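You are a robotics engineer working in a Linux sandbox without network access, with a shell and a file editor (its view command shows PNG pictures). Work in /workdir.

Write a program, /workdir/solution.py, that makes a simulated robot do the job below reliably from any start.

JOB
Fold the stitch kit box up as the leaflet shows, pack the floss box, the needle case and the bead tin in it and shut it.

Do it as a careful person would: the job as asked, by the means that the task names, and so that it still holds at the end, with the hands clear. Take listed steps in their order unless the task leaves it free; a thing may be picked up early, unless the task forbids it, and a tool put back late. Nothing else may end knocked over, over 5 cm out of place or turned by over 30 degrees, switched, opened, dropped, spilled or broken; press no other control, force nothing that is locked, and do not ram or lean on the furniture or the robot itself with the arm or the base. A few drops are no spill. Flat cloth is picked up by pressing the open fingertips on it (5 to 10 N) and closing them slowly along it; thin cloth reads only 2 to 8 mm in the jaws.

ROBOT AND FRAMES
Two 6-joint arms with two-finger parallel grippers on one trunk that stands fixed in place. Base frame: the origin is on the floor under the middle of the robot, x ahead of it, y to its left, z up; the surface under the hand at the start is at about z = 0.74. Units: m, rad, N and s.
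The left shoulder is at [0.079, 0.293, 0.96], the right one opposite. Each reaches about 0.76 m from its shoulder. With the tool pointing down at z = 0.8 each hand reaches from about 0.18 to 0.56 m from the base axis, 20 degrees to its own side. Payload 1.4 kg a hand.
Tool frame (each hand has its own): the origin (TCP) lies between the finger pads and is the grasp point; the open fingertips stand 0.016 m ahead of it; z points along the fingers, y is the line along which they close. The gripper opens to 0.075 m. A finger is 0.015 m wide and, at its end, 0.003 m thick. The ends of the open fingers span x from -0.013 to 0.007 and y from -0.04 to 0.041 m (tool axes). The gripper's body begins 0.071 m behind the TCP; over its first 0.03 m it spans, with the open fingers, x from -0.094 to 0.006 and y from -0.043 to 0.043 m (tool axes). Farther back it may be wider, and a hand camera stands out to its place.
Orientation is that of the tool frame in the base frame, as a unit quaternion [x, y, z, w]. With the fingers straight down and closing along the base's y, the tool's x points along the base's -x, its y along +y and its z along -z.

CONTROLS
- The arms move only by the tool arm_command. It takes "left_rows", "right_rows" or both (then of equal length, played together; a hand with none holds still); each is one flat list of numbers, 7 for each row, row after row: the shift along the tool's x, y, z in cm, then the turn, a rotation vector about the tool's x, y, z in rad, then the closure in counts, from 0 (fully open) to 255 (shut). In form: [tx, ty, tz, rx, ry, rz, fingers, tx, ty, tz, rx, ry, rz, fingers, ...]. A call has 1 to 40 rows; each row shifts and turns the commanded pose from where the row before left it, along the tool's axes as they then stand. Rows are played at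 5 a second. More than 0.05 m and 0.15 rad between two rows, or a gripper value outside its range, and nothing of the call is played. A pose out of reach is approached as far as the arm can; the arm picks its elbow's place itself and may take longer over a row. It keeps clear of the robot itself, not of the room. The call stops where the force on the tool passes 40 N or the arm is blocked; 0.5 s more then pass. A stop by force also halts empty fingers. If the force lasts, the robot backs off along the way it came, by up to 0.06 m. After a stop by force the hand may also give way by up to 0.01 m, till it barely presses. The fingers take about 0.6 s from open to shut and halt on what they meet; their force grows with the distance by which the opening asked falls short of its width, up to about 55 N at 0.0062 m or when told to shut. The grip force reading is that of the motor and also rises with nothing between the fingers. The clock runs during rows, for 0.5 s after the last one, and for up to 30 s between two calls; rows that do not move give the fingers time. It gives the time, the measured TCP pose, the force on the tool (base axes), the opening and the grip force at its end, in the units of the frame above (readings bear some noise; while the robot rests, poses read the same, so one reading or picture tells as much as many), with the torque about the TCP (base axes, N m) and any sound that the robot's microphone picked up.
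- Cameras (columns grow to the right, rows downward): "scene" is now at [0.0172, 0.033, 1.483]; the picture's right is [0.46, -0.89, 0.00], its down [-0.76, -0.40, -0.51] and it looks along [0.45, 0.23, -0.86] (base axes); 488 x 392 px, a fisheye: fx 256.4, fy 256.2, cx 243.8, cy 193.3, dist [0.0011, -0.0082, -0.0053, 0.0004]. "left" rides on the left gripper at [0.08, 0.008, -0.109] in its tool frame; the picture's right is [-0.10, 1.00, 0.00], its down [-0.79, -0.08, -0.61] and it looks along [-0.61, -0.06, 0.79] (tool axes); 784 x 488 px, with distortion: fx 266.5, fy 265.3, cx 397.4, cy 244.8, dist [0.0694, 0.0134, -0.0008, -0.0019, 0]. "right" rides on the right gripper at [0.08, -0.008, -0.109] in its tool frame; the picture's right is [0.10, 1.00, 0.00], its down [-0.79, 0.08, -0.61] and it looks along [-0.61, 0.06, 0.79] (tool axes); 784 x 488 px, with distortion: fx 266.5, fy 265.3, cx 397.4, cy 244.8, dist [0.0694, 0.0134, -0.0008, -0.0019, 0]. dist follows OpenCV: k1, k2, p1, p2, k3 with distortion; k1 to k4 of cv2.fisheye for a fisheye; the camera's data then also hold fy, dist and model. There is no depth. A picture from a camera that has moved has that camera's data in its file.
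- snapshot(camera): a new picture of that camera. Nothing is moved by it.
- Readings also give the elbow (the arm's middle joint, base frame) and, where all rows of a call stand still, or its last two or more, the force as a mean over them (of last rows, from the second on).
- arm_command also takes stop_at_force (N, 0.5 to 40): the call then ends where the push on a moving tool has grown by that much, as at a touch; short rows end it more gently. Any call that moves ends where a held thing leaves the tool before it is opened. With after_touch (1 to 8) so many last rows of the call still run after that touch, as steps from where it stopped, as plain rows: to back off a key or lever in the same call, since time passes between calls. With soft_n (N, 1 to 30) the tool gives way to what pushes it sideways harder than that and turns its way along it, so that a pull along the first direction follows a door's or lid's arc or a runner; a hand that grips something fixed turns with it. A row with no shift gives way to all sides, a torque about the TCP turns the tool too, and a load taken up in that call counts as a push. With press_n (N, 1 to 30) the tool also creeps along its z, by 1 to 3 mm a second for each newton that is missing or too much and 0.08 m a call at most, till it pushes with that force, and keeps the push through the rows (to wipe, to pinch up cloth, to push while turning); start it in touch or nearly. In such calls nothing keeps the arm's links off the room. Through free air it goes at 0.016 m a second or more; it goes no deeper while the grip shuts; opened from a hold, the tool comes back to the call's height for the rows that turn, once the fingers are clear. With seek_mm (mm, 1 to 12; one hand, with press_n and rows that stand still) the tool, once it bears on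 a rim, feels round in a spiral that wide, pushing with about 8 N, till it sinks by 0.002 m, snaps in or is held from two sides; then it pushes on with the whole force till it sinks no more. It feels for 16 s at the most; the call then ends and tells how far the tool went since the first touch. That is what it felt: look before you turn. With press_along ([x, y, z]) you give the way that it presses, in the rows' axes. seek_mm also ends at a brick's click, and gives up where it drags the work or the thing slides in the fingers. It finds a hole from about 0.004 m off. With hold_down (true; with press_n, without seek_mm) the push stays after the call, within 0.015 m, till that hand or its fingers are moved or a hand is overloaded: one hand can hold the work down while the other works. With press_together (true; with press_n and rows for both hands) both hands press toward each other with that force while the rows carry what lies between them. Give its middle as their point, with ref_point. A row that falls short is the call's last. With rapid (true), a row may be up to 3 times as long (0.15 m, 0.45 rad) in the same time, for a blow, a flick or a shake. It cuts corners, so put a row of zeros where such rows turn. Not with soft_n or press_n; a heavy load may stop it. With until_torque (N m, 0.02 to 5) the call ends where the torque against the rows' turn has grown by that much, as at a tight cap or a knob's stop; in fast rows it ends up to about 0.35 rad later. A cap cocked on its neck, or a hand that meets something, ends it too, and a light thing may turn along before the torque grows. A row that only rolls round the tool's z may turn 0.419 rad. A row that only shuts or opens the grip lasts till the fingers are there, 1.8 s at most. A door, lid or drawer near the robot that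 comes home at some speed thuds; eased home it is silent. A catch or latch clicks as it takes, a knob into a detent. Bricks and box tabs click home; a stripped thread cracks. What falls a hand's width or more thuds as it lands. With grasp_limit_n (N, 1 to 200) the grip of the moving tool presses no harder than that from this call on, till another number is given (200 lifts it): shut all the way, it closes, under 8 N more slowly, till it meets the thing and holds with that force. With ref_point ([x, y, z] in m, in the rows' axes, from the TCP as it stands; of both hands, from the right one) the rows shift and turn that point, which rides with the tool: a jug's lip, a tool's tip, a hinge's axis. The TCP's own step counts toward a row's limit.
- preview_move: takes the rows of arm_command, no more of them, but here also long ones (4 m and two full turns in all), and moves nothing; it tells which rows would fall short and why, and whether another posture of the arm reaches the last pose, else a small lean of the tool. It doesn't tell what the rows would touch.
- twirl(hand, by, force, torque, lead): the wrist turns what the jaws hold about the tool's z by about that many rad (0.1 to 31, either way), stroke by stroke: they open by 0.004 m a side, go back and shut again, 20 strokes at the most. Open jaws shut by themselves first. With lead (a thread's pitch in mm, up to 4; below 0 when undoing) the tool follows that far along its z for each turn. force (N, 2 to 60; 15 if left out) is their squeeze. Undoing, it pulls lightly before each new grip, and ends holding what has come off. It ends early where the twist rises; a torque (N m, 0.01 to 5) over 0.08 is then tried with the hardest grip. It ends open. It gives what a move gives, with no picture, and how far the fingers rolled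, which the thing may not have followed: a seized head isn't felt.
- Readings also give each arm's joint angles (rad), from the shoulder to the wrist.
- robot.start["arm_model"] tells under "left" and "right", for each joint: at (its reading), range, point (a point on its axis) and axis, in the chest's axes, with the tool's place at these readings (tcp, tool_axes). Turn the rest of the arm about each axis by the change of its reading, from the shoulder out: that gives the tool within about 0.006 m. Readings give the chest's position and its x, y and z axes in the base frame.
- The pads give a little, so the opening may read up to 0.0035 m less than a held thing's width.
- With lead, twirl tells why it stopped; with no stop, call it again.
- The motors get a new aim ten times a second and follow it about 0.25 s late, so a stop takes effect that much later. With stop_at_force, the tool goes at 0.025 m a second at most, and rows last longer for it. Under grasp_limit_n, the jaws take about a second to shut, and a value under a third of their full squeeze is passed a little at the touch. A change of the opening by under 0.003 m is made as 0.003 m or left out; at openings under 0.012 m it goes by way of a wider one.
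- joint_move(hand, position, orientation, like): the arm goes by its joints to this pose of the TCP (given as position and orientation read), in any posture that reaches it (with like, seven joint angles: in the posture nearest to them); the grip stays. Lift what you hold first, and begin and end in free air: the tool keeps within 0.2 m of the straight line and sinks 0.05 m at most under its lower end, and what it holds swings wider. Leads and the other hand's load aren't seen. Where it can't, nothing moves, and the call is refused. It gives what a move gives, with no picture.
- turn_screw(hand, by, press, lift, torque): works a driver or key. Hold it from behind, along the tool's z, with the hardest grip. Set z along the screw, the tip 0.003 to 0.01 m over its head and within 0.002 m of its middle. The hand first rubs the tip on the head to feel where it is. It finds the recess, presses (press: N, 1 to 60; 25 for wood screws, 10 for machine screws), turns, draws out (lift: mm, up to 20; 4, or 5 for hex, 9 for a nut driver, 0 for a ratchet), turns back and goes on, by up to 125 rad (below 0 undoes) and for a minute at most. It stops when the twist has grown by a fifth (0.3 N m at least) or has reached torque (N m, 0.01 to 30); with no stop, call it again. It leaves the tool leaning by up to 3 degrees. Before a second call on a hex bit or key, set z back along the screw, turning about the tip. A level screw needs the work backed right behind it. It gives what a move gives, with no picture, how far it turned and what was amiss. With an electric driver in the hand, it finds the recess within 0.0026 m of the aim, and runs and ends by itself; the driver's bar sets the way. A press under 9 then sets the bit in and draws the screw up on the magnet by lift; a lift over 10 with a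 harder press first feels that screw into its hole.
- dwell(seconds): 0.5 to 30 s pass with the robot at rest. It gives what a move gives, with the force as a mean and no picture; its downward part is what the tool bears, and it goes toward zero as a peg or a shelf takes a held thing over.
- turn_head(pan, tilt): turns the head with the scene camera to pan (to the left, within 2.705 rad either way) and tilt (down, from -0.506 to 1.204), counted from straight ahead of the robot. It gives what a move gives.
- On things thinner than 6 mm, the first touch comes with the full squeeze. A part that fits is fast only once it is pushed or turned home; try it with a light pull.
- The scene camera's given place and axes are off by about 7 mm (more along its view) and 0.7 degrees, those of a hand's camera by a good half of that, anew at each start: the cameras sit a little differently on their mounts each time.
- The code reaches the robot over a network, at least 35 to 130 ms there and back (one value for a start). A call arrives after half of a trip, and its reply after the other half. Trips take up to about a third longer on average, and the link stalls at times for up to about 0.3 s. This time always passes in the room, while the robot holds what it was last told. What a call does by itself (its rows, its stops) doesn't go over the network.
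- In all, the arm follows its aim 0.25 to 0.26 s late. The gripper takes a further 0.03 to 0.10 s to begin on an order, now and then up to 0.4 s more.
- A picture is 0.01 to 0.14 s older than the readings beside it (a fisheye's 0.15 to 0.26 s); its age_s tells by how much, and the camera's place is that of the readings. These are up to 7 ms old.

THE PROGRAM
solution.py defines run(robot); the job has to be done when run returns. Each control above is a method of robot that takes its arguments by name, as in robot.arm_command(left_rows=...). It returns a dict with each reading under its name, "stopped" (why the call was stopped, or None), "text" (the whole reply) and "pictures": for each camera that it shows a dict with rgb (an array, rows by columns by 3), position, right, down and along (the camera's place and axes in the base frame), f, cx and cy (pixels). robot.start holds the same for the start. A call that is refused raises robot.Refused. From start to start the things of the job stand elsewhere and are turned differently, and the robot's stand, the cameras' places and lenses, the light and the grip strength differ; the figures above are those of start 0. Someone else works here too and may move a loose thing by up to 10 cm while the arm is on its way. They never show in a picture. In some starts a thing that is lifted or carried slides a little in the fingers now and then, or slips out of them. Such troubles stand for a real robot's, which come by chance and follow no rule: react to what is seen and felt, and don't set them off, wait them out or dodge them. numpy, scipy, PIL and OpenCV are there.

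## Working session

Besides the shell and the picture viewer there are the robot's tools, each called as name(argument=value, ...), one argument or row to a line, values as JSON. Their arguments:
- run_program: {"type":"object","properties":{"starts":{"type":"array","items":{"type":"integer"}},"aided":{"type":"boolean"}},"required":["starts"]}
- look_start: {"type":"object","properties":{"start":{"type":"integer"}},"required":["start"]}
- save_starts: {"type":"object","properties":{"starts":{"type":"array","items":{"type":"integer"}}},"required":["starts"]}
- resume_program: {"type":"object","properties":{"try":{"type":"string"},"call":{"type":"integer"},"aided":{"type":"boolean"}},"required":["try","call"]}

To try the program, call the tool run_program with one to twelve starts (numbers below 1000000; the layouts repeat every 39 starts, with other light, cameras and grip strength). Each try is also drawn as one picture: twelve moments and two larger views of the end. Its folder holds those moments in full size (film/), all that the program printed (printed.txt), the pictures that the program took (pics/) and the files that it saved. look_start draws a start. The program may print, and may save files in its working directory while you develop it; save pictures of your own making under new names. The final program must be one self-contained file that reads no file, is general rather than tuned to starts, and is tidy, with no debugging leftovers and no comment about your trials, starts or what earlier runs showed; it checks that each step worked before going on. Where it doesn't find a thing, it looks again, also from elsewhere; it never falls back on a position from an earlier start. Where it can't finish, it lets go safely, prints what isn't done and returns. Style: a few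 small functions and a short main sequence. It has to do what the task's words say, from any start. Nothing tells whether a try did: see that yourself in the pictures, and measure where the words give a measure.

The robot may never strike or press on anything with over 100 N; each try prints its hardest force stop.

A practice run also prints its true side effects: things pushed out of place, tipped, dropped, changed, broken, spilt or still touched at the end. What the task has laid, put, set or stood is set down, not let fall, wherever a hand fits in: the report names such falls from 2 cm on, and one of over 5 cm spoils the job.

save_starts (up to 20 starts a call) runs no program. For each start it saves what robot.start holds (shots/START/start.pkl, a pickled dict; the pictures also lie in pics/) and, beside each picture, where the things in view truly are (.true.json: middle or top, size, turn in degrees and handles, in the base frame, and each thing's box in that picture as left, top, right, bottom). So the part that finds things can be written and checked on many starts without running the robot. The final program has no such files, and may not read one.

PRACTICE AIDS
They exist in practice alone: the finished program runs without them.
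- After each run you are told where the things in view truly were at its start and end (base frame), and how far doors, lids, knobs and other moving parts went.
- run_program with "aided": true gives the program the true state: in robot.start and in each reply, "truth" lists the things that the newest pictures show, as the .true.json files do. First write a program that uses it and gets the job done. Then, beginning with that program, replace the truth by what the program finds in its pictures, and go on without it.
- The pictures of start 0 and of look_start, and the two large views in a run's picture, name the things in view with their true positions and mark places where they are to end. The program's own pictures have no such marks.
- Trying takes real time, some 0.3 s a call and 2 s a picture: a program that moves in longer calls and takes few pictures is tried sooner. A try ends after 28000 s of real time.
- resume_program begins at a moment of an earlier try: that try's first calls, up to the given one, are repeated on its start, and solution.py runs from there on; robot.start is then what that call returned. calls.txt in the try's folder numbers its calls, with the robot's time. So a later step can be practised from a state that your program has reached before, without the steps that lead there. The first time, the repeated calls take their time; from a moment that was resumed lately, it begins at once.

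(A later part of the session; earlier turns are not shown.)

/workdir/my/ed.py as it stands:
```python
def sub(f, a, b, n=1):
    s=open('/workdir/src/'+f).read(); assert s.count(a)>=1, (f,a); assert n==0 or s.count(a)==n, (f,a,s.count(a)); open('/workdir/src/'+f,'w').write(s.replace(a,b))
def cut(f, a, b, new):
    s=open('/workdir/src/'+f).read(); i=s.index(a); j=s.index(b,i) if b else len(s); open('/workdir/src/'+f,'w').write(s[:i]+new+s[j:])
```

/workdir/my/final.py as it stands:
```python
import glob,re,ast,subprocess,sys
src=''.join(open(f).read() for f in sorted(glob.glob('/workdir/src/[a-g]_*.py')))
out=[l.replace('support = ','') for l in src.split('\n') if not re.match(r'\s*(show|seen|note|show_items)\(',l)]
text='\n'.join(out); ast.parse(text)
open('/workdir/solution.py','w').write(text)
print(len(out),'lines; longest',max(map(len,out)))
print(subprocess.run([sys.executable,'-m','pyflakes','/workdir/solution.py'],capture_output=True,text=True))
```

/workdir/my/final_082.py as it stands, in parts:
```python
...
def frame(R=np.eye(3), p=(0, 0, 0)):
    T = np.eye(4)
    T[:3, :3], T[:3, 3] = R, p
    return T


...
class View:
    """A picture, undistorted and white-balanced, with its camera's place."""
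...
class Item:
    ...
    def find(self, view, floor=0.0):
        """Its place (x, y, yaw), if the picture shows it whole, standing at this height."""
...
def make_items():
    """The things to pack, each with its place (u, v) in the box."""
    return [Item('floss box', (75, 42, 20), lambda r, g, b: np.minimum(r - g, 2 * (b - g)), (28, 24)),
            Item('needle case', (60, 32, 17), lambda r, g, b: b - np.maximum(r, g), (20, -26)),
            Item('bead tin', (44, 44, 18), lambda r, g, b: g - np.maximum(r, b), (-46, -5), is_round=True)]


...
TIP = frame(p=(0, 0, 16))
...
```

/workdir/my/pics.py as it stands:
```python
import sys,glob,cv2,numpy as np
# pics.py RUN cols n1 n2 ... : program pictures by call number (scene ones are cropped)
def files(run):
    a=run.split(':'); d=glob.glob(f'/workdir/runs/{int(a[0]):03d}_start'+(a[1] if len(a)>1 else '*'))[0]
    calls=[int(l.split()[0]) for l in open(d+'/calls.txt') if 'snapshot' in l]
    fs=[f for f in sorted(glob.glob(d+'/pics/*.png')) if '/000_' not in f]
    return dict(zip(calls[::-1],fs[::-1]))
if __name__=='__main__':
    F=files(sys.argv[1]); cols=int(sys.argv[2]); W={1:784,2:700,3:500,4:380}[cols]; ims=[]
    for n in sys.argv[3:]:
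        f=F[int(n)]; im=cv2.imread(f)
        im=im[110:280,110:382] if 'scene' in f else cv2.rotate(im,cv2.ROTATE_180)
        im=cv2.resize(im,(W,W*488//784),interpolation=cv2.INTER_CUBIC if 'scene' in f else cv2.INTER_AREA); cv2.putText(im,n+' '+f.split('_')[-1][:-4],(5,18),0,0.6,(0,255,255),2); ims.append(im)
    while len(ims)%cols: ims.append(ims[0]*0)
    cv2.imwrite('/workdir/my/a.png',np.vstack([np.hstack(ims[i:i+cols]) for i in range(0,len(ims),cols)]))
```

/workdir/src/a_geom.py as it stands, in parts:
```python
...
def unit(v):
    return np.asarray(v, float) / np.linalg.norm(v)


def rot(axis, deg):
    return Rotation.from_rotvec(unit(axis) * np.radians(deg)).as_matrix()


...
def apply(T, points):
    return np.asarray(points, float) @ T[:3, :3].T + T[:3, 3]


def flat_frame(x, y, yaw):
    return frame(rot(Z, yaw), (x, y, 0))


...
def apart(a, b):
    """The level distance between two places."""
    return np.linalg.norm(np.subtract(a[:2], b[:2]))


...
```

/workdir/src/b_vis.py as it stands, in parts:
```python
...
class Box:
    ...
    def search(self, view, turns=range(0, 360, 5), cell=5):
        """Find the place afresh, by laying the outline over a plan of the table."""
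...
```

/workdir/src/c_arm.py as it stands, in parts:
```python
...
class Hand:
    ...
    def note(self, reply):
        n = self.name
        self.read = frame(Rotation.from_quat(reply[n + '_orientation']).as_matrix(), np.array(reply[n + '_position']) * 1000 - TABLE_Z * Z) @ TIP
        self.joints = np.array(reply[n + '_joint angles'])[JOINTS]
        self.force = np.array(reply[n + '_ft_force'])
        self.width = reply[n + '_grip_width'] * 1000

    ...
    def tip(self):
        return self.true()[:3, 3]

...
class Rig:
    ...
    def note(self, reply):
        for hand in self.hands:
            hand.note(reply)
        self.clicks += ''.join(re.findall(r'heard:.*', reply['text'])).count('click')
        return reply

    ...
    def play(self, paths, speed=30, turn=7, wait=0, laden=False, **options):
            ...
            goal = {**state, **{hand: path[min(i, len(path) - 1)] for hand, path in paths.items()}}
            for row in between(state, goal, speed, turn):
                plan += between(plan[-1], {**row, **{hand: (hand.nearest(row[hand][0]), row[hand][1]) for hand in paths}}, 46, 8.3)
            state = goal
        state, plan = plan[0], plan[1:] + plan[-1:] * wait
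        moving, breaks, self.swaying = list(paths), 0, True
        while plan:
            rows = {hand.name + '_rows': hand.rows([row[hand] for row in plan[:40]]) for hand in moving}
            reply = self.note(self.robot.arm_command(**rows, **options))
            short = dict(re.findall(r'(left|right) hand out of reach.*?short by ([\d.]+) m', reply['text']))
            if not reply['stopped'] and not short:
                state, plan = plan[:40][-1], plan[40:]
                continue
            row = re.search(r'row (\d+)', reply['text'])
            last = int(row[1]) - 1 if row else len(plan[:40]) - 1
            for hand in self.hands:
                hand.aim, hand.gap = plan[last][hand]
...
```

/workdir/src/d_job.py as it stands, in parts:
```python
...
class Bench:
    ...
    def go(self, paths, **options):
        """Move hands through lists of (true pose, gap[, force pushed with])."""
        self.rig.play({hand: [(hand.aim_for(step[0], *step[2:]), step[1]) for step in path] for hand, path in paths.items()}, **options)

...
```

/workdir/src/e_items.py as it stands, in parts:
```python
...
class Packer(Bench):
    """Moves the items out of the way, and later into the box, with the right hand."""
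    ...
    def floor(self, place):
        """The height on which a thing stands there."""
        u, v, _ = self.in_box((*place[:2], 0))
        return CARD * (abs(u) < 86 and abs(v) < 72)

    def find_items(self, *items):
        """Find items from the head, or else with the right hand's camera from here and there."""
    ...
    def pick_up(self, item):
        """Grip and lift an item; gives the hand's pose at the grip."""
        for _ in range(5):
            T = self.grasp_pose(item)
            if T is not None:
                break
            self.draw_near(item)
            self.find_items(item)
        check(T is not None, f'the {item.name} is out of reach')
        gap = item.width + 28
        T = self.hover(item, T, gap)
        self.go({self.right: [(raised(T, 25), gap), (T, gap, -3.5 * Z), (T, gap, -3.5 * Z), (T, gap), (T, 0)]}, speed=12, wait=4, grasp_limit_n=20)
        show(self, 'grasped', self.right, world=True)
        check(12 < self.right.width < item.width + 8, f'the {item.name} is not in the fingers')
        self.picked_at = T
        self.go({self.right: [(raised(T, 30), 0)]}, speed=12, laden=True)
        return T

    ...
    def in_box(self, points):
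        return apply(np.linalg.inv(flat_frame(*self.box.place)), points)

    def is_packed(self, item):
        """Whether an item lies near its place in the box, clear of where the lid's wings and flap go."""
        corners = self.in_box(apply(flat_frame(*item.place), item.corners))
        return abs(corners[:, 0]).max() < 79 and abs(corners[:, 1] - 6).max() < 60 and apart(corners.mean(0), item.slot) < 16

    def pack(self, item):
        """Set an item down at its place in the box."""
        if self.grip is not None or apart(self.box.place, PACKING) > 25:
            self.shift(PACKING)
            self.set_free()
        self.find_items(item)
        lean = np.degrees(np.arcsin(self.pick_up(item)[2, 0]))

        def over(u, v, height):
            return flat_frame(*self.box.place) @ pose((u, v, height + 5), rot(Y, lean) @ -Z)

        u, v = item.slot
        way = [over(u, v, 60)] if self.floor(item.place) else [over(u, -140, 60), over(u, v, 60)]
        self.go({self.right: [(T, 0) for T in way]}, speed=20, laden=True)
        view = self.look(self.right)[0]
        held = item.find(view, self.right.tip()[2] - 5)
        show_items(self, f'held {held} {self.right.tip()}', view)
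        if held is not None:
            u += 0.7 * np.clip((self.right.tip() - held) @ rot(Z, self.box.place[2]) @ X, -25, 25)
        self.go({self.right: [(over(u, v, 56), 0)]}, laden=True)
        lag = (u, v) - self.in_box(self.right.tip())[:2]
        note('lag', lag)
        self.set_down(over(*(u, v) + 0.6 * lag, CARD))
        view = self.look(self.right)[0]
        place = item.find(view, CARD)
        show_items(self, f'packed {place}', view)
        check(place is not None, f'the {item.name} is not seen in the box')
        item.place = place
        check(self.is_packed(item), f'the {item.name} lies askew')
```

```bash
cd /workdir; python3 - <<'EOF'
import re,glob,numpy as np
D=[]
for f in sorted(glob.glob('/workdir/runs/0[678]*/log.txt')):
    for l in open(f):
        m=re.search(r' held \[([^\]]*)\] \[([^\]]*)\]',l)
        if m:
            a=np.array(m[1].split(),float); b=np.array(m[2].split(),float); D.append((a-b)[:2])
D=np.array(D); print(len(D), D.mean(0), D.std(0), D.min(0), D.max(0))
EOF
grep -h " held " runs/081*/log.txt | head -12 | cut -c1-200; grep -h "packed" runs/081*/log.txt | grep -v folded | head -12 | cut -c1-200; cat runs/082_start2018/pics/370_right.json; cat src/harness.py; cat my/r.sh
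```

```text
151 [0.22649007 0.08609272] [2.4277835 0.7573953] [-5.5 -1.6] [8.1 3.5]
   >>208 stopped in row 4 (right hand): the held thing left the tool; the commanded pose is now the measured one
321 held [429.2   2.5   8.1] [428.6   2.1  64.8] |  fuv[32  7 70]-1 n[ 397 -360    8]-10 b[ 439 -280    9]76
337 held [419.6 -32.6   9.2] [418.3 -33.1  63.2] |  fuv[25 23 13]0 nuv[ 19 -28  70]0 b[ 439 -280    9]76
353 held [351.2 -20.6 117.1] [347.6 -21.6  63.9] |  fuv[24 24 13]0 nuv[ 18 -25  11]0 buv[-46  -6  70]73
   >>210 stopped in row 4 (right hand): the held thing left the tool; the commanded pose is now the measured one
   >>211 stopped in row 2 (right hand): the held thing left the tool; the commanded pose is now the measured one
324 held [424.4   2.6   8.2] [424.1   2.4  64.1] |  fuv[27  9 70]-1 n[ 334 -359    8]-11 b[ 432 -279    9]75
340 held [418.1 -32.8 188.7] [419.9 -32.7  68.8] |  fuv[28 25 13]0 nuv[ 19 -27  72]0 b[ 432 -279    9]75
356 held [350.5 -24.2 121.4] [350.  -24.2  67.1] |  fuv[28 25 13]0 nuv[ 18 -26  11]0 buv[-47  -8  70]71
314 held [428.2   3.8   7.6] [426.9   3.1  60.9] |  fuv[34 11 66]0 n[ 517 -367    8]-8 b[ 346 -367    9]-28
330 held [425.1 -34.7   6.4] [421.4 -35.9  62.7] |  fuv[31 23 13]-1 nuv[ 23 -29  70]-1 b[ 346 -367    9]-28
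346 held [356.8 -25.1 120.5] [353.7 -26.1  63.6] |  fuv[31 23 13]-1 nuv[ 19 -28  11]-2 buv[-41  -7  69]-15
327 packed [416.7  19.3   9. ] |  fuv[25 23 13]0 n[ 397 -360    8]-10 b[ 439 -280    9]76
343 packed [417.2 -28.3   9.5] |  fuv[24 24 13]0 nuv[ 18 -25  11]0 b[ 439 -280    9]76
359 packed [349.3 -20.8  55.6] |  fuv[24 24 13]0 nuv[ 18 -25  11]0 buv[-48  -5  12]73
330 packed [422.4  21.5   9.1] |  fuv[28 25 13]0 n[ 334 -359    8]-11 b[ 432 -279    9]75
346 packed [417.2 -31.4   8.8] |  fuv[28 25 13]0 nuv[ 18 -26  11]0 b[ 432 -279    9]75
362 packed [350.7 -23.   -0.3] |  fuv[28 25 13]0 nuv[ 18 -26  11]0 buv[-47  -7  12]71
320 packed [426.   15.1   7.2] |  fuv[31 23 13]-1 n[ 517 -367    8]-8 b[ 346 -367    9]-28
336 packed [419.7 -38.1   6.6] |  fuv[31 23 13]-1 nuv[ 19 -28  11]-2 b[ 346 -367    9]-28
352 packed [353.5 -25.3  62.3] |  fuv[31 23 13]-1 nuv[ 19 -28  11]-2 buv[-44  -6  12]-15
320 packed [425.   13.9   8.6] |  fuv[27 21 13]0 n[ 516 -368    8]-10 b[ 338 -370    9]-78
336 packed [422.7 -35.2   8.1] |  fuv[27 22 13]0 nuv[ 19 -27  11]0 b[ 338 -370    9]-78
352 packed [356.3 -22.  123. ] |  fuv[27 22 13]0 nuv[ 19 -27  11]0 buv[-45  -6  12]-63
{"position": [0.3649, -0.0625, 0.9372], "right": [-0.2523, 0.9677, 0.0052], "down": [0.8041, 0.2067, 0.5574], "along": [0.5384, 0.1447, -0.8302], "f": 266.5, "cx": 397.4, "cy": 244.8, "fy": 265.3, "dist": [0.0694, 0.0134, -0.0008, -0.0019, 0], "model": "radial", "age_s": 0.044}

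def run(robot):
    import pickle, sys, traceback, os
    out = sys.stdout; sys.stdout = open('log.txt', 'w', buffering=1); first = 0
    if RESUME:
        if RESUME == 'auto':
            import glob
            here = np.r_[robot.start['left_position'], robot.start['right_position']] * 1000
            def off(f):
                try: hs = pickle.load(open(f, 'rb'))['hands']
                except Exception: return 1e9
                return np.linalg.norm(np.concatenate([(h['read'] @ np.linalg.inv(TIP))[:3, 3] + TABLE_Z * Z for h in hs]) - here)
            f = min(sorted(f for f in glob.glob('/workdir/runs/*/s*.pkl') if f.split('/')[3] > '065'), key=lambda f: round(off(f), 2)); print('resumed', f, off(f))
        else: f = RESUME
        d = pickle.load(open(f, 'rb')); first = d['step'] + 1 if FIRST is None else FIRST
        j = Job.__new__(Job); j.__dict__.update(d['job']); j.rig = Rig.__new__(Rig); j.rig.swaying = True; j.rig.whites = {}; j.rig.__dict__.update(d['rig'])
        j.rig.robot = Spy(robot); j.rig.robot.n = d['n']; j.rig.robot.truth = {**d['truth'], **j.rig.robot.truth}
        hs = []
        for hd in d['hands']:
            h = Hand.__new__(Hand); h.adrift = False; h.__dict__.update(hd); hs.append(h)
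            if 'learnt' not in hd: h.learnt = []; h.learn(hd['error'])
        j.left, j.right = j.rig.left, j.rig.right = j.rig.hands = hs
        j.box = Box((0, 0, 0)); j.box.__dict__.update(d['box'])
        j.items = make_items()
        for i in j.items: i.place = d['items'][i.name]
    else:
        j = Job(Spy(robot))
    try:
        for k, st in list(enumerate(steps(j)))[first:LAST + 1]:
            print('=====', k, st[0]); ok = attempt(j, *st); spy = j.rig.robot
            d = dict(job={k: v for k, v in j.__dict__.items() if k not in ('rig', 'left', 'right', 'box', 'items')}, rig={k: v for k, v in j.rig.__dict__.items() if k not in ('robot', 'left', 'right', 'hands')},
                     hands=[h.__dict__ for h in j.rig.hands], box=j.box.__dict__, n=spy.n, truth=spy.truth, step=k, items={i.name: i.place for i in j.items})
            pickle.dump(d, open(f's{k}.pkl', 'wb'))
            print('#####', k, 'call', spy.n, f't{spy.t:.0f}', ok, spy.state())
            if not ok: break
        if not ok or k == 16:
            attempt(j, 'clear', j.withdraw); spy.snapshot(camera='scene'); print('END', spy.state(), spy.things())
    except Exception:
        traceback.print_exc(file=sys.stdout); print('CRASH', file=out)
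    sys.stdout = out
#!/bin/bash
# r.sh RUN_startK/sN|None LAST [SNAP [FIRST [EXP]]]
cd /workdir; R=None; [ "$1" = auto ] && R="'auto'"; [ "$1" != None -a "$1" != auto ] && R="'/workdir/$(ls runs/$1.pkl)'"
(cat src/[a-g]_*.py src/dbg.py; echo "RESUME=$R; LAST=${2:-16}; SNAP=${3:-1}; FIRST=${4:-None}"; cat src/harness.py $5) > solution.py; python3 -m pyflakes solution.py 2>/dev/null; python3 -c "import ast;ast.parse(open('solution.py').read())"
```

```bash
cd /workdir; python3 - <<'EOF'
import sys; sys.path.insert(0,'my')
from pics import files
import cv2, numpy as np
F=files('082:2018'); ims=[]
for n in (326,331):
    print(F[n]); im=cv2.rotate(cv2.imread(F[n]),cv2.ROTATE_180)[80:420,230:560]; ims.append(cv2.resize(im,None,fx=2,fy=2,interpolation=cv2.INTER_CUBIC))
cv2.imwrite('my/a.png',np.hstack(ims))
EOF
```

```text
/workdir/runs/082_start2018/pics/365_right.png
/workdir/runs/082_start2018/pics/370_right.png
```

View /workdir/my/a.png

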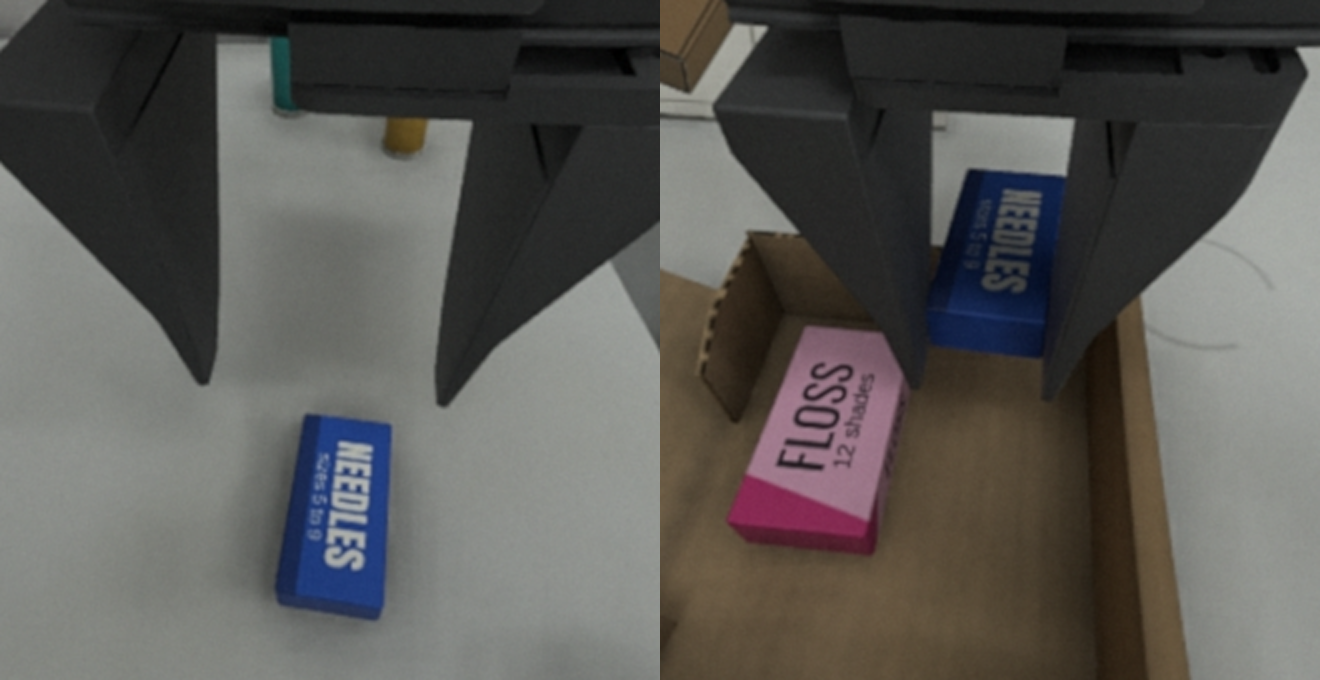

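```bash
cd /workdir; cat > /tmp/t1.py <<'EOF'
import json,sys,glob,re
exec(open('my/final_082.py').read())
sys.path.insert(0,'my')
from pics import files
def load(f):
    d=json.load(open(f[:-3]+'json')); d['rgb']=cv2.imread(f)[:,:,::-1]; return d
def handpose(v):
    cam=frame(Rotation.from_matrix(np.column_stack([(0.10,1.0,0),(-0.79,0.08,-0.61),(-0.61,0.06,0.79)])).as_matrix(),(80,-8,-109))
    return v.read@np.linalg.inv(cam)@TIP
v=View(load('runs/082_start2018/pics/370_right.png')); T=handpose(v); print(T[:3,3])
it=make_items()[1]
print(it.find(v,T[2,3]-5))
mask=(it.colour(*cv2.split(v.rgb)) > 0.11 * v.light + 0.025).astype(np.uint8)
cv2.imwrite('my/a.png',cv2.rotate(np.hstack([mask[:,200:600,None].repeat(3,2)*255,np.clip(v.rgb[:,200:600,::-1]*210,0,255)]).astype(np.uint8),cv2.ROTATE_180))
EOF
python3 /tmp/t1.py
```

```text
[434.34368843 -43.62339036  67.16059157]
[473.58509549 -42.67483535   1.85179608]
```

```bash
cd /workdir; cat > /tmp/e2.py <<'EOF'
exec(open('my/ed.py').read())
sub('e_items.py', '''        """Whether an item lies near its place in the box, clear of where the lid's wings and flap go."""
        corners = self.in_box(apply(flat_frame(*item.place), item.corners))
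        return abs(corners[:, 0]).max() < 79 and abs(corners[:, 1] - 6).max() < 60 and apart(corners.mean(0), item.slot) < 16
''', '''        """Whether an item lies in the box and leaves room for the lid's wings and flap, and for the items to come."""
        corners = self.in_box(apply(flat_frame(*item.place), item.corners))[:, :2]
        outline = cv2.convexHull(corners.astype(np.float32))
        return (abs(corners - (0, 6)) < (79, 60)).all() and all(
            -cv2.pointPolygonTest(outline, other.slot, True) > other.width / 2 + 3 for other in self.items[self.items.index(item) + 1:])
''')
sub('e_items.py', '''        self.find_items(item)
        lean = np.degrees(np.arcsin(self.pick_up(item)[2, 0]))

        def over''', '''        self.find_items(item)
        if self.is_packed(item):
            return
        lean = np.degrees(np.arcsin(self.pick_up(item)[2, 0]))

        def over''')
sub('e_items.py', '''        if held is not None:
            u += 0.7 * np.clip((self.right.tip() - held) @ rot(Z, self.box.place[2]) @ X, -25, 25)
''', '''        if held is not None:  # it may have slid along in the fingers
            slid = np.clip((held - self.right.tip()) @ rot(Z, self.box.place[2]) @ X, -42, 42)
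            u = max(-68, u - slid + np.clip(0.3 * slid, -3, 3))
''')
sub('e_items.py', '''        gap = item.width + 28
''', '''        gap = item.width + (13 if self.floor(item.place) else 28)
''')
EOF
python3 /tmp/e2.py; awk '{print $1, $2, $4}' runs/082_start1999/calls.txt | sed -n 185,262p | tr '\n' ';' | sed 's/arm_command/a/g; s/snapshot/S/g'
```

```text
185 365.3 a;186 367.4 dwell;187 367.5 S;188 371.6 a;189 375.9 a;190 377.5 a;191 378.7 a;192 382.3 a;193 384.3 a;194 388.6 a;195 389.9 a;196 391.2 a;197 392.7 a;198 396.2 dwell;199 398.2 a;200 400.0 a;201 400.1 S;202 402.3 dwell;203 402.4 S;204 402.5 S;205 409.7 a;206 412.1 a;207 414.7 a;208 418.7 a;209 421.0 a;210 422.7 a;211 430.4 a;212 433.7 a;213 436.6 a;214 438.9 a;215 438.9 S;216 440.8 S;217 443.1 dwell;218 443.1 S;219 443.2 S;220 450.9 a;221 452.9 a;222 455.1 dwell;223 455.1 S;224 458.2 a;225 460.3 dwell;226 460.4 S;227 463.8 a;228 465.8 a;229 468.1 a;230 470.4 a;231 477.4 a;232 481.4 a;233 485.4 a;234 488.1 a;235 489.9 a;236 491.9 a;237 492.0 S;238 494.3 dwell;239 494.3 S;240 494.5 S;241 502.1 a;242 504.2 dwell;243 504.3 S;244 508.5 a;245 510.1 a;246 513.6 a;247 515.8 dwell;248 515.8 S;249 519.2 a;250 521.5 a;251 523.6 dwell;252 523.7 S;253 529.3 a;254 533.4 dwell;255 535.2 a;256 535.2 S;257 537.5 dwell;258 537.6 S;259 540.5 a;260 541.8 a;261 544.0 dwell;262 544.0 S;
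```

```bash
cd /workdir; grep "##### 12" runs/081_start10{24,36,40,55}/log.txt | cut -c1-100; cat > my/exp_slide.py <<'EOF'

_gp = Packer.grasp_pose; _n = {}
def grasp_pose(self, item):
    T = _gp(self, item); k = self.items.index(item); _n[k] = _n.get(k, 0) + 1
    if T is None or _n[k] > 1: return T
    return frame(p=SIGN * (24, 22, 6)[k] * unit(T[:3, 0] * (1, 1, 0))) @ T
Packer.grasp_pose = grasp_pose
_ip = Packer.is_packed; _m = {}
def is_packed(self, item):
    ok = _ip(self, item); k = self.items.index(item)
    if ok: _m[k] = _m.get(k, 0) + 1
    note('is_packed', item.name, ok)
    return ok and _m[k] > 2
Packer.is_packed = is_packed
SIGN = 1
EOF
my/r.sh 081_start1024/s12 16 0 None my/exp_slide.py
```

```text
runs/081_start1024/log.txt:##### 12 call 309 t689 True box[390.  42.   1.] 1 t0 BW26 FL76? LBE99 LLW
runs/081_start1036/log.txt:##### 12 call 302 t672 True box[384.  48.   1.] 0 t0 BW30 FL75? LBE99 LLW
runs/081_start1040/log.txt:##### 12 call 282 t621 True box[387.  46.   1.] 1 t0 BW26 FL76? LBE100 LL
runs/081_start1055/log.txt:##### 12 call 289 t632 True box[388.  41.   1.] 1 t0 BW30 FL74? LBE100 LL
```

resume_program(
  try="081_start1024",
  call=309,
  aided=true,
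)

```text
start 1024: the program ran to its end; ended at 953 s after 139 calls; force stops 0; side effects: none; picture: runs/083_start1024/film.png
truly, at the start (base frame, m): stitch kit box middle [0.488, 0.161, 0.741], turned 20.0 degrees; floss box middle [0.42, -0.067, 0.75], turned -179.0 degrees; stitch kit box inside top [0.487, 0.162, 0.743], turned 20.0 degrees; needle case middle [0.658, 0.004, 0.748], turned 132.0 degrees; bead tin middle [0.672, -0.085, 0.749], turned -88.0 degrees; stitch kit box left back ear middle [0.351, 0.213, 0.741], turned to 0.0 degrees (shut 90.0, open 0.0); stitch kit box left side middle [0.383, 0.123, 0.741], turned to 0.0 degrees (shut 90.0, open 0.0); stitch kit box left front ear middle [0.416, 0.032, 0.741], turned to -0.0 degrees (shut 90.0, open 0.0); stitch kit box left lid wing middle [0.329, 0.305, 0.741], turned to 0.0 degrees (shut 90.0, open 0.0); stitch kit box back wall middle [0.455, 0.251, 0.741], turned to -0.0 degrees (shut 90.0, open 0.0); stitch kit box lid middle [0.425, 0.336, 0.741], turned to -0.0 degrees (shut 90.0, open 0.0); stitch kit box inner wall middle [0.538, 0.019, 0.741], turned to 0.0 degrees (shut 90.0, open 0.0); stitch kit box wall top middle [0.529, 0.045, 0.741], turned to -0.0 degrees (shut 90.0, open 0.0); stitch kit box front wall middle [0.52, 0.07, 0.741], turned to -0.0 degrees (shut 90.0, open 0.0); stitch kit box lid flap middle [0.396, 0.417, 0.741], turned to 0.0 degrees (shut 90.0, open 0.0); stitch kit box right back ear middle [0.559, 0.288, 0.741], turned to 0.0 degrees (shut 90.0, open 0.0)
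truly, at the end (base frame, m): stitch kit box middle [0.402, -0.013, 0.741], turned 9.0 degrees; floss box middle [0.421, 0.015, 0.753], turned -171.0 degrees; stitch kit box inside top [0.401, -0.012, 0.743], turned 9.0 degrees; needle case middle [0.423, -0.037, 0.751], turned 9.0 degrees; stitch kit box left front ear middle [0.355, -0.09, 0.766], turned to 89.6 degrees (shut 90.0, open 0.0); stitch kit box wall top middle [0.412, -0.081, 0.79], turned to 85.8 degrees (shut 90.0, open 0.0); stitch kit box front wall middle [0.412, -0.084, 0.766], turned to 89.4 degrees (shut 90.0, open 0.0); stitch kit box inner wall middle [0.411, -0.077, 0.766], turned to 93.3 degrees (shut 90.0, open 0.0); stitch kit box lid flap middle [0.411, -0.073, 0.77], turned to 87.3 degrees (shut 90.0, open 0.0); stitch kit box back wall middle [0.391, 0.058, 0.766], turned to 87.7 degrees (shut 90.0, open 0.0); stitch kit box left back ear middle [0.332, 0.044, 0.766], turned to 92.0 degrees (shut 90.0, open 0.0); stitch kit box right back ear middle [0.45, 0.063, 0.766], turned to 91.1 degrees (shut 90.0, open 0.0); stitch kit box right front ear middle [0.469, -0.072, 0.766], turned to 89.6 degrees (shut 90.0, open 0.0); stitch kit box left side middle [0.316, -0.027, 0.766], turned to 89.7 degrees (shut 90.0, open 0.0); stitch kit box left lid wing middle [0.32, -0.022, 0.771], turned to 89.2 degrees (shut 90.0, open 0.0); stitch kit box lid middle [0.401, -0.007, 0.789], turned to 92.4 degrees (shut 90.0, open 0.0)
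truly, parts that move: stitch kit box left back ear turns from 90 (shut) to 0 (open) degrees: 0 at the start, -73.7 to 172 on the way, 92 at the end; stitch kit box left side turns from 90 (shut) to 0 (open) degrees: 0 at the start, 0 to 159.4 on the way, 89.7 at the end; stitch kit box left front ear turns from 90 (shut) to 0 (open) degrees: -0 at the start, -73.8 to 148.8 on the way, 89.6 at the end; stitch kit box left lid wing turns from 90 (shut) to 0 (open) degrees: 0 at the start, -1.1 to 154.4 on the way, 89.2 at the end; stitch kit box back wall turns from 90 (shut) to 0 (open) degrees: -0 at the start, -1 to 90.7 on the way, 87.7 at the end; stitch kit box lid turns from 90 (shut) to 0 (open) degrees: -0 at the start, -1.1 to 94.4 on the way, 92.4 at the end; stitch kit box inner wall turns from 90 (shut) to 0 (open) degrees: 0 at the start, -1.4 to 99.7 on the way, 93.3 at the end; stitch kit box wall top turns from 90 (shut) to 0 (open) degrees: -0 at the start, -0 to 97.6 on the way, 85.8 at the end
```

```bash
cd /workdir; sed -n '1,/===== 16/p' runs/083_start1024/log.txt | grep -v " look " | cut -c1-190; tail -2 runs/083_start1024/log.txt | cut -c1-250
sed -i 's/^SIGN = 1/SIGN = -1/' my/exp_slide.py; my/r.sh 081_start1024/s12 15 0 None my/exp_slide.py
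```

```text
===== 13 pack the floss box
310 slid      t691 r[-21.3 -69.9  18. ] F[-1 -2 -6] w9 | box[400. -10.   2.] 9 t1 BW26 FL76? LBE99 LLW89? RLW94?
313 found f[ 519.8 -361.3   -7.1] n[ 396.  -362.    -8.2] b[ 437.7 -280.3  114. ] |  f[ 520 -358   10]-8 n[ 397 -360    8]-10 b[ 439 -280    9]76
    note is_packed floss box False
316 hover [ 516.4 -361.1   -7.8] lean 0 |  f[ 520 -358   10]-8 n[ 397 -360    8]-10 b[ 439 -280    9]76
317 grasped   t706 r[ 493.3 -360.6    1.8] F[-4  0  0] w41 |  f[ 520 -363   11]-6 n[ 397 -360    8]-10 b[ 439 -280    9]76
321 held [452.8   6.4   8.5] [427.1   2.3  64.3] |  fuv[55  8 70]0 n[ 397 -360    8]-10 b[ 439 -280    9]76
    note lag [-3.4  1.7]
324 down      t721 r[-1.4 23.5  6.3] F[ 6  4 -3] w41 |  fuv[26 23 13]0 n[ 397 -360    8]-10 b[ 439 -280    9]76
327 packed [417.4  18.2   9.3] |  fuv[26 23 13]0 n[ 397 -360    8]-10 b[ 439 -280    9]76
    note is_packed floss box True
Setback (pack the floss box): the floss box lies askew
333 found f[424.2  18.    9. ] n[ 396.  -362.    -8.2] b[ 437.7 -280.3  114. ] |  fuv[26 23 13]0 n[ 397 -360    8]-10 b[ 439 -280    9]76
    note is_packed floss box True
336 hover [420.8  19.8   9.3] lean 0 |  fuv[26 23 13]0 n[ 397 -360    8]-10 b[ 439 -280    9]76
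337 grasped   t747 r[421.2  18.    6.1] F[1 0 0] w41 |  fuv[26 24 15]1 n[ 397 -360    8]-10 b[ 439 -280    9]76
341 held [420.3  16.1   9.5] [420.2  15.9  61.8] |  fuv[23 22 71]1 n[ 397 -360    8]-10 b[ 439 -280    9]76
    note lag [-0.4  1.1]
344 down      t758 r[23.1 27.4  3.6] F[-2 -2 -3] w41 |  fuv[24 24 13]1 n[ 397 -360    8]-10 b[ 439 -280    9]76
347 packed [416.2  22.1   8.9] |  fuv[25 22 13]0 n[ 397 -360    8]-10 b[ 439 -280    9]76
    note is_packed floss box True
##### 13 call 347 t763 True box[399.  -8.   1.] 9 t0 BW24 FL76? LBE99 LLW89? RLW94
===== 14 pack the needle case
349 found f[416.2  22.1   8.9] n[ 396.1 -362.    -8.3] b[ 437.7 -280.3  114. ] |  fuv[25 22 13]0 n[ 397 -360    8]-10 b[ 439 -280    9]76
    note is_packed needle case False
352 hover [ 392.7 -362.5   -9.1] lean 0 |  fuv[25 22 13]0 n[ 397 -360    8]-10 b[ 439 -280    9]76
353 grasped   t777 r[ 371.3 -360.3    0.4] F[0 0 0] w31 |  fuv[25 22 13]0 n[ 397 -361    9]-8 b[ 439 -280    9]76
357 held [444.9 -25.4   9. ] [421.  -29.6  62.8] |  fuv[25 22 13]0 nuv[ 44 -27  70]0 b[ 439 -280    9]76
    note lag [0.  1.5]
360 down      t791 r[ -7.6 -21.5   4.5] F[ 7  4 -3] w31 |  fuv[25 22 13]0 nuv[ 18 -24  12]0 b[ 439 -280    9]76
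363 packed [416.1 -27.2   9.2] |  fuv[24 25 13]0 nuv[ 19 -24  11]1 b[ 439 -280    9]76
    note is_packed needle case True
Setback (pack the needle case): the needle case lies askew
369 found f[416.2  22.1   8.9] n[422.3 -27.5  10.2] b[ 437.7 -280.3  114. ] |  fuv[24 25 13]0 nuv[ 19 -24  11]1 b[ 439 -280    9]76
    note is_packed needle case True
372 hover [417.  -26.4   8.8] lean 0 |  fuv[24 25 13]0 nuv[ 19 -24  11]1 b[ 439 -280    9]76
373 grasped   t817 r[418.3 -30.1   4.6] F[0 1 0] w31 |  fuv[24 26 13]1 nuv[ 18 -27  12]2 b[ 439 -280    9]76
377 held [417.8 -31.5  10.1] [418.2 -32.1  58.6] |  fuv[24 26 13]1 nuv[ 17 -28  66]2 b[ 439 -280    9]76
    note lag [1.3 1.9]
380 down      t827 r[ 16.  -22.7   3.7] F[-1 -1 -3] w31 |  fuv[24 25 13]1 nuv[ 18 -26  12]1 b[ 439 -280    9]76
383 packed [415.2 -28.6   9.2] |  fuv[24 25 13]1 nuv[ 18 -26  11]1 b[ 439 -280    9]76
    note is_packed needle case True
##### 14 call 383 t832 True box[399.  -9.   1.] 8 t0 BW24 FL76? LBE99 LLW89? RLW94?
===== 15 pack the bead tin
385 found f[416.2  22.1   8.9] n[415.2 -28.6   9.2] b[ 437.7 -280.5   -6. ] |  fuv[24 25 13]1 nuv[ 18 -26  11]1 b[ 439 -280    9]76
    note is_packed bead tin False
388 hover [ 435.2 -282.4  119.9] lean 0 |  fuv[24 25 13]1 nuv[ 18 -26  11]1 b[ 439 -280    9]76
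389 grasped   t846 r[ 428.8 -282.1    3. ] F[-1  0  0] w43 |  fuv[24 25 13]1 nuv[ 18 -26  11]1 b[ 439 -281    9]76
393 held [355.3 -18.4  56.7] [348.2 -19.8  65.6] |  fuv[24 25 13]1 nuv[ 18 -26  11]1 buv[-39  -6  69]74
    note lag [0.9 1.3]
396 down      t859 r[-55.   -2.7   8.6] F[ 2  2 -4] w43 |  fuv[24 26 13]1 nuv[ 18 -26  11]1 buv[-43  -5  12]74
399 packed [352.2 -17.2  59.5] |  fuv[24 26 13]1 nuv[ 18 -26  11]1 buv[-43  -5  12]74
    note is_packed bead tin True
Setback (pack the bead tin): the bead tin lies askew
405 found f[416.2  22.1   8.9] n[415.2 -28.6   9.2] b[356.6 -18.9   1.5] |  fuv[24 26 13]1 nuv[ 18 -26  11]1 buv[-43  -5  12]74
    note is_packed bead tin True
408 hover [352.1 -18.3  -0.4] lean 0 |  fuv[24 26 13]1 nuv[ 18 -26  11]1 buv[-43  -5  12]74
409 grasped   t884 r[352.5 -20.7   6.6] F[0 0 0] w43 |  fuv[24 26 13]1 nuv[ 18 -26  11]1 buv[-42  -6  13]74
413 held [353.9 -19.1 120.1] [351.3 -19.9  60.2] |  fuv[24 26 13]1 nuv[ 18 -26  11]1 buv[-44  -5  66]61
    note lag [1.5 0.2]
416 down      t894 r[-50.8  -4.5   5.8] F[ 3  0 -2] w43 |  fuv[24 25 13]1 nuv[ 18 -26  11]1 buv[-45  -6  12]59
419 packed [350.7 -19.3  60.5] |  fuv[24 25 13]1 nuv[ 18 -26  11]1 buv[-45  -6  12]59
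    note is_packed bead tin True
##### 15 call 419 t899 True box[399.  -9.   1.] 8 t0 BW24 FL76? LBE99 LLW89 RLW94?
===== 16 shut the lid
##### 16 call 444 t945 True box[402. -13.   1.] 9 t0 BW88 LID92 FL87 LLW89 RLW94
END box[402. -13.   1.] 9 t0 BW88 LID92 FL87 LLW89 RLW94?  fuv[23 25 13]0 nuv[ 17 -27  11]0 buv[-46  -6  12]58?
```

resume_program(
  try="081_start1024",
  call=309,
  aided=true,
)

```text
start 1024: the program ran to its end; ended at 896 s after 110 calls; force stops 0; side effects: none; picture: runs/084_start1024/film.png
truly, at the start (base frame, m): stitch kit box middle [0.488, 0.161, 0.741], turned 20.0 degrees; floss box middle [0.42, -0.067, 0.75], turned -179.0 degrees; stitch kit box inside top [0.487, 0.162, 0.743], turned 20.0 degrees; needle case middle [0.658, 0.004, 0.748], turned 132.0 degrees; bead tin middle [0.672, -0.085, 0.749], turned -88.0 degrees; stitch kit box left back ear middle [0.351, 0.213, 0.741], turned to 0.0 degrees (shut 90.0, open 0.0); stitch kit box left side middle [0.383, 0.123, 0.741], turned to 0.0 degrees (shut 90.0, open 0.0); stitch kit box left front ear middle [0.416, 0.032, 0.741], turned to -0.0 degrees (shut 90.0, open 0.0); stitch kit box left lid wing middle [0.329, 0.305, 0.741], turned to 0.0 degrees (shut 90.0, open 0.0); stitch kit box back wall middle [0.455, 0.251, 0.741], turned to -0.0 degrees (shut 90.0, open 0.0); stitch kit box lid middle [0.425, 0.336, 0.741], turned to -0.0 degrees (shut 90.0, open 0.0); stitch kit box inner wall middle [0.538, 0.019, 0.741], turned to 0.0 degrees (shut 90.0, open 0.0); stitch kit box wall top middle [0.529, 0.045, 0.741], turned to -0.0 degrees (shut 90.0, open 0.0); stitch kit box front wall middle [0.52, 0.07, 0.741], turned to -0.0 degrees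 (shut 90.0, open 0.0); stitch kit box lid flap middle [0.396, 0.417, 0.741], turned to 0.0 degrees (shut 90.0, open 0.0); stitch kit box right back ear middle [0.559, 0.288, 0.741], turned to 0.0 degrees (shut 90.0, open 0.0)
truly, at the end (base frame, m): stitch kit box middle [0.401, -0.011, 0.741], turned 9.0 degrees; floss box middle [0.422, 0.018, 0.753], turned -171.0 degrees; stitch kit box inside top [0.4, -0.009, 0.743], turned 9.0 degrees; needle case middle [0.421, -0.034, 0.751], turned 9.0 degrees; bead tin middle [0.354, -0.023, 0.752], turned -112.0 degrees; stitch kit box left side middle [0.315, -0.024, 0.766], turned to 89.7 degrees (shut 90.0, open 0.0); stitch kit box wall top middle [0.411, -0.078, 0.79], turned to 87.5 degrees (shut 90.0, open 0.0); stitch kit box left back ear middle [0.332, 0.043, 0.766], turned to 99.4 degrees (shut 90.0, open 0.0); stitch kit box inner wall middle [0.41, -0.075, 0.766], turned to 91.7 degrees (shut 90.0, open 0.0); stitch kit box front wall middle [0.411, -0.082, 0.766], turned to 89.4 degrees (shut 90.0, open 0.0); stitch kit box back wall middle [0.387, 0.082, 0.751], turned to 23.1 degrees (shut 90.0, open 0.0); stitch kit box right back ear middle [0.449, 0.066, 0.766], turned to 89.5 degrees (shut 90.0, open 0.0); stitch kit box right side middle [0.486, 0.003, 0.766], turned to 89.4 degrees (shut 90.0, open 0.0); stitch kit box left lid wing middle [0.293, 0.148, 0.804], turned to 89.2 degrees (shut 90.0, open 0.0); stitch kit box lid middle [0.374, 0.165, 0.786], turned to -0.5 degrees (shut 90.0, open 0.0); stitch kit box right lid wing middle [0.454, 0.173, 0.804], turned to 93.9 degrees (shut 90.0, open 0.0)
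truly, parts that move: stitch kit box left back ear turns from 90 (shut) to 0 (open) degrees: 0 at the start, 0 to 99.4 on the way, 99.4 at the end; stitch kit box left side turns from 90 (shut) to 0 (open) degrees: 0 at the start, 0 to 89.7 on the way, 89.7 at the end; stitch kit box left front ear turns from 90 (shut) to 0 (open) degrees: -0 at the start, -0 to 89.6 on the way, 89.6 at the end; stitch kit box left lid wing turns from 90 (shut) to 0 (open) degrees: 0 at the start, 0 to 89.2 on the way, 89.2 at the end; stitch kit box back wall turns from 90 (shut) to 0 (open) degrees: -0 at the start, -0 to 26.3 on the way, 23.1 at the end; stitch kit box lid turns from 90 (shut) to 0 (open) degrees: -0 at the start, -0.5 to 0.2 on the way, -0.5 at the end; stitch kit box inner wall turns from 90 (shut) to 0 (open) degrees: 0 at the start, 0 to 92.4 on the way, 91.7 at the end; stitch kit box wall top turns from 90 (shut) to 0 (open) degrees: -0 at the start, -0 to 88.2 on the way, 87.5 at the end
```

```bash
cd /workdir; cat runs/084_start1024/log.txt | grep -v " look \|found\|note" | cut -c1-190
```

```text
===== 13 pack the floss box
310 slid      t690 r[-21.2 -69.5  18.1] F[-4 -4 -6] w9 | box[400. -10.   3.] 9 t1 BW26 FL76? LBE99 LLW89 RLW94
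316 hover [ 519.5 -359.4   -7.6] lean 0 |  f[ 520 -358   10]-8 n[ 397 -360    8]-10 b[ 439 -280    9]76
317 grasped   t707 r[ 543.  -365.1    2.2] F[ 5 -1  0] w41 |  f[ 518 -361   10]-9 n[ 397 -360    8]-10 b[ 439 -280    9]76
321 held [399.8  -0.8   6.3] [423.5   1.3  62.5] |  fuv[ 2  9 69]-3 n[ 397 -360    8]-10 b[ 439 -280    9]76
324 down      t721 r[44.8 25.3  6. ] F[ 0  0 -3] w41 |  fuv[22 26 13]-1 n[ 397 -360    8]-10 b[ 439 -280    9]76
327 packed [415.4  22.1   7.6] |  fuv[22 26 13]-1 n[ 397 -360    8]-10 b[ 439 -280    9]76
Setback (pack the floss box): the floss box lies askew
336 hover [415.3  21.9   7.9] lean 0 |  fuv[22 26 13]-1 n[ 397 -360    8]-10 b[ 439 -280    9]76
337 grasped   t747 r[417.4  22.1   6.3] F[ 0  1 -1] w41 |  fuv[23 27 15]-1 n[ 397 -360    8]-10 b[ 439 -280    9]76
341 held [414.8  17.5  10.1] [417.5  18.   58. ] |  fuv[21 24 60]1 n[ 397 -360    8]-10 b[ 439 -280    9]76
344 down      t757 r[25.  26.3 10.7] F[ 0  0 -4] w41 |  fuv[26 24 14]0 n[ 397 -360    8]-10 b[ 439 -280    9]76
347 packed [419.1  20.7   8.9] |  fuv[26 23 13]0 n[ 397 -360    8]-10 b[ 439 -280    9]76
##### 13 call 347 t762 True box[401. -11.   1.] 9 t0 BW24 FL76? LBE99 LLW89 RLW94
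===== 14 pack the needle case
352 hover [ 393.5 -361.6   -9.4] lean 0 |  fuv[26 23 13]0 n[ 397 -360    8]-10 b[ 439 -280    9]76
353 grasped   t776 r[ 414.4 -364.6    2. ] F[-2  0  0] w31 |  fuv[26 23 13]0 n[ 397 -360    9]-9 b[ 439 -280    9]76
357 held [402.3 -36.    8.5] [422.2 -33.6  64. ] |  fuv[26 23 13]0 nuv[  1 -28  69]-1 b[ 439 -280    9]76
360 down      t790 r[ 30.1 -22.7   6.5] F[ 3  3 -3] w31 |  fuv[26 23 13]0 nuv[ 13 -25  12]-1 b[ 439 -280    9]76
363 packed [412.5 -30.7   8.7] |  fuv[26 23 13]0 nuv[ 13 -25  11]-1 b[ 439 -280    9]76
Setback (pack the needle case): the needle case lies askew
372 hover [413.4 -32.2   9. ] lean 0 |  fuv[26 23 13]0 nuv[ 13 -25  11]-1 b[ 439 -280    9]76
373 grasped   t814 r[415.1 -32.5   5.5] F[0 0 0] w31 |  fuv[26 25 13]0 nuv[ 13 -24  12]1 b[ 439 -280    9]76
377 held [420.6 -34.1  10.1] [420.5 -34.5  56.4] |  fuv[26 25 13]0 nuv[ 18 -27  63]1 b[ 439 -280    9]76
380 down      t825 r[ 13.1 -23.5   4.5] F[ 8  4 -2] w31 |  fuv[25 25 13]0 nuv[ 16 -26  12]0 b[ 439 -280    9]76
383 packed [416.6 -31.    9.5] |  fuv[25 25 13]0 nuv[ 16 -26  11]0 b[ 439 -280    9]76
##### 14 call 383 t829 True box[401. -11.   1.] 9 t0 BW23 FL76? LBE99 LLW89? RLW94
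===== 15 pack the bead tin
388 hover [ 435.7 -280.1  120.5] lean 0 |  fuv[25 25 13]0 nuv[ 16 -26  11]0 b[ 439 -280    9]76
389 grasped   t843 r[ 440.  -278.8    2. ] F[ 2 -1 -1] w43 |  fuv[25 25 13]0 nuv[ 16 -26  11]0 b[ 439 -278    9]76
393 held [346.5 -21.9  60.2] [350.  -21.5  65.9] |  fuv[25 25 13]0 nuv[ 16 -26  11]0 buv[-51  -5  70]73
396 down      t856 r[-47.3  -0.7   7.6] F[-3 -2 -4] w43 |  fuv[25 25 13]0 nuv[ 16 -26  11]0 buv[-47  -3  12]73
399 packed [350.5 -18.5 120.3] |  fuv[25 25 13]0 nuv[ 16 -26  11]0 buv[-47  -3  12]73
Setback (pack the bead tin): the bead tin lies askew
408 hover [351.  -20.4 117.5] lean 0 |  fuv[25 25 13]0 nuv[ 16 -26  11]0 buv[-47  -3  12]73
409 grasped   t881 r[352.4 -22.4   6. ] F[ 1  0 -1] w43 |  fuv[25 25 13]0 nuv[ 16 -26  11]0 buv[-47  -5  12]74
413 held [352.  -22.3 120.9] [352.3 -22.9  62.4] |  fuv[25 25 13]0 nuv[ 16 -26  11]0 buv[-47  -5  67]60
416 down      t891 r[-50.4  -2.6   7. ] F[-1 -1 -2] w43 |  fuv[25 25 13]0 nuv[ 16 -26  11]0 buv[-48  -4  12]59
419 packed [350.9 -20.8  57. ] |  fuv[25 25 13]0 nuv[ 16 -26  11]0 buv[-48  -4  12]59
##### 15 call 419 t896 True box[401. -11.   1.] 9 t0 BW23 FL76? LBE99 LLW89 RLW94
```

```bash
cd /workdir; python3 my/final.py >/dev/null; python3 my/lint.py | tail -2; sed -n 1219p solution.py; awk 'length>150{print NR": "length}' solution.py; cp solution.py my/final_085.py
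```

```text
long [(1224, 155)]
[(23, 'find'), (24, 'fit'), (25, 'make_panels'), (26, 'steer_flap'), (27, '__init__'), (29, 'lift_edge'), (29, 'pack'), (30, 'fold_back'), (31, 'outline_offsets'), (35, 'play')]
            self.go({self.right: [self.fork(-1.5, 9, 0, gap)]}, speed=3, wait=5, grasp_limit_n=50)
1224: 155
```

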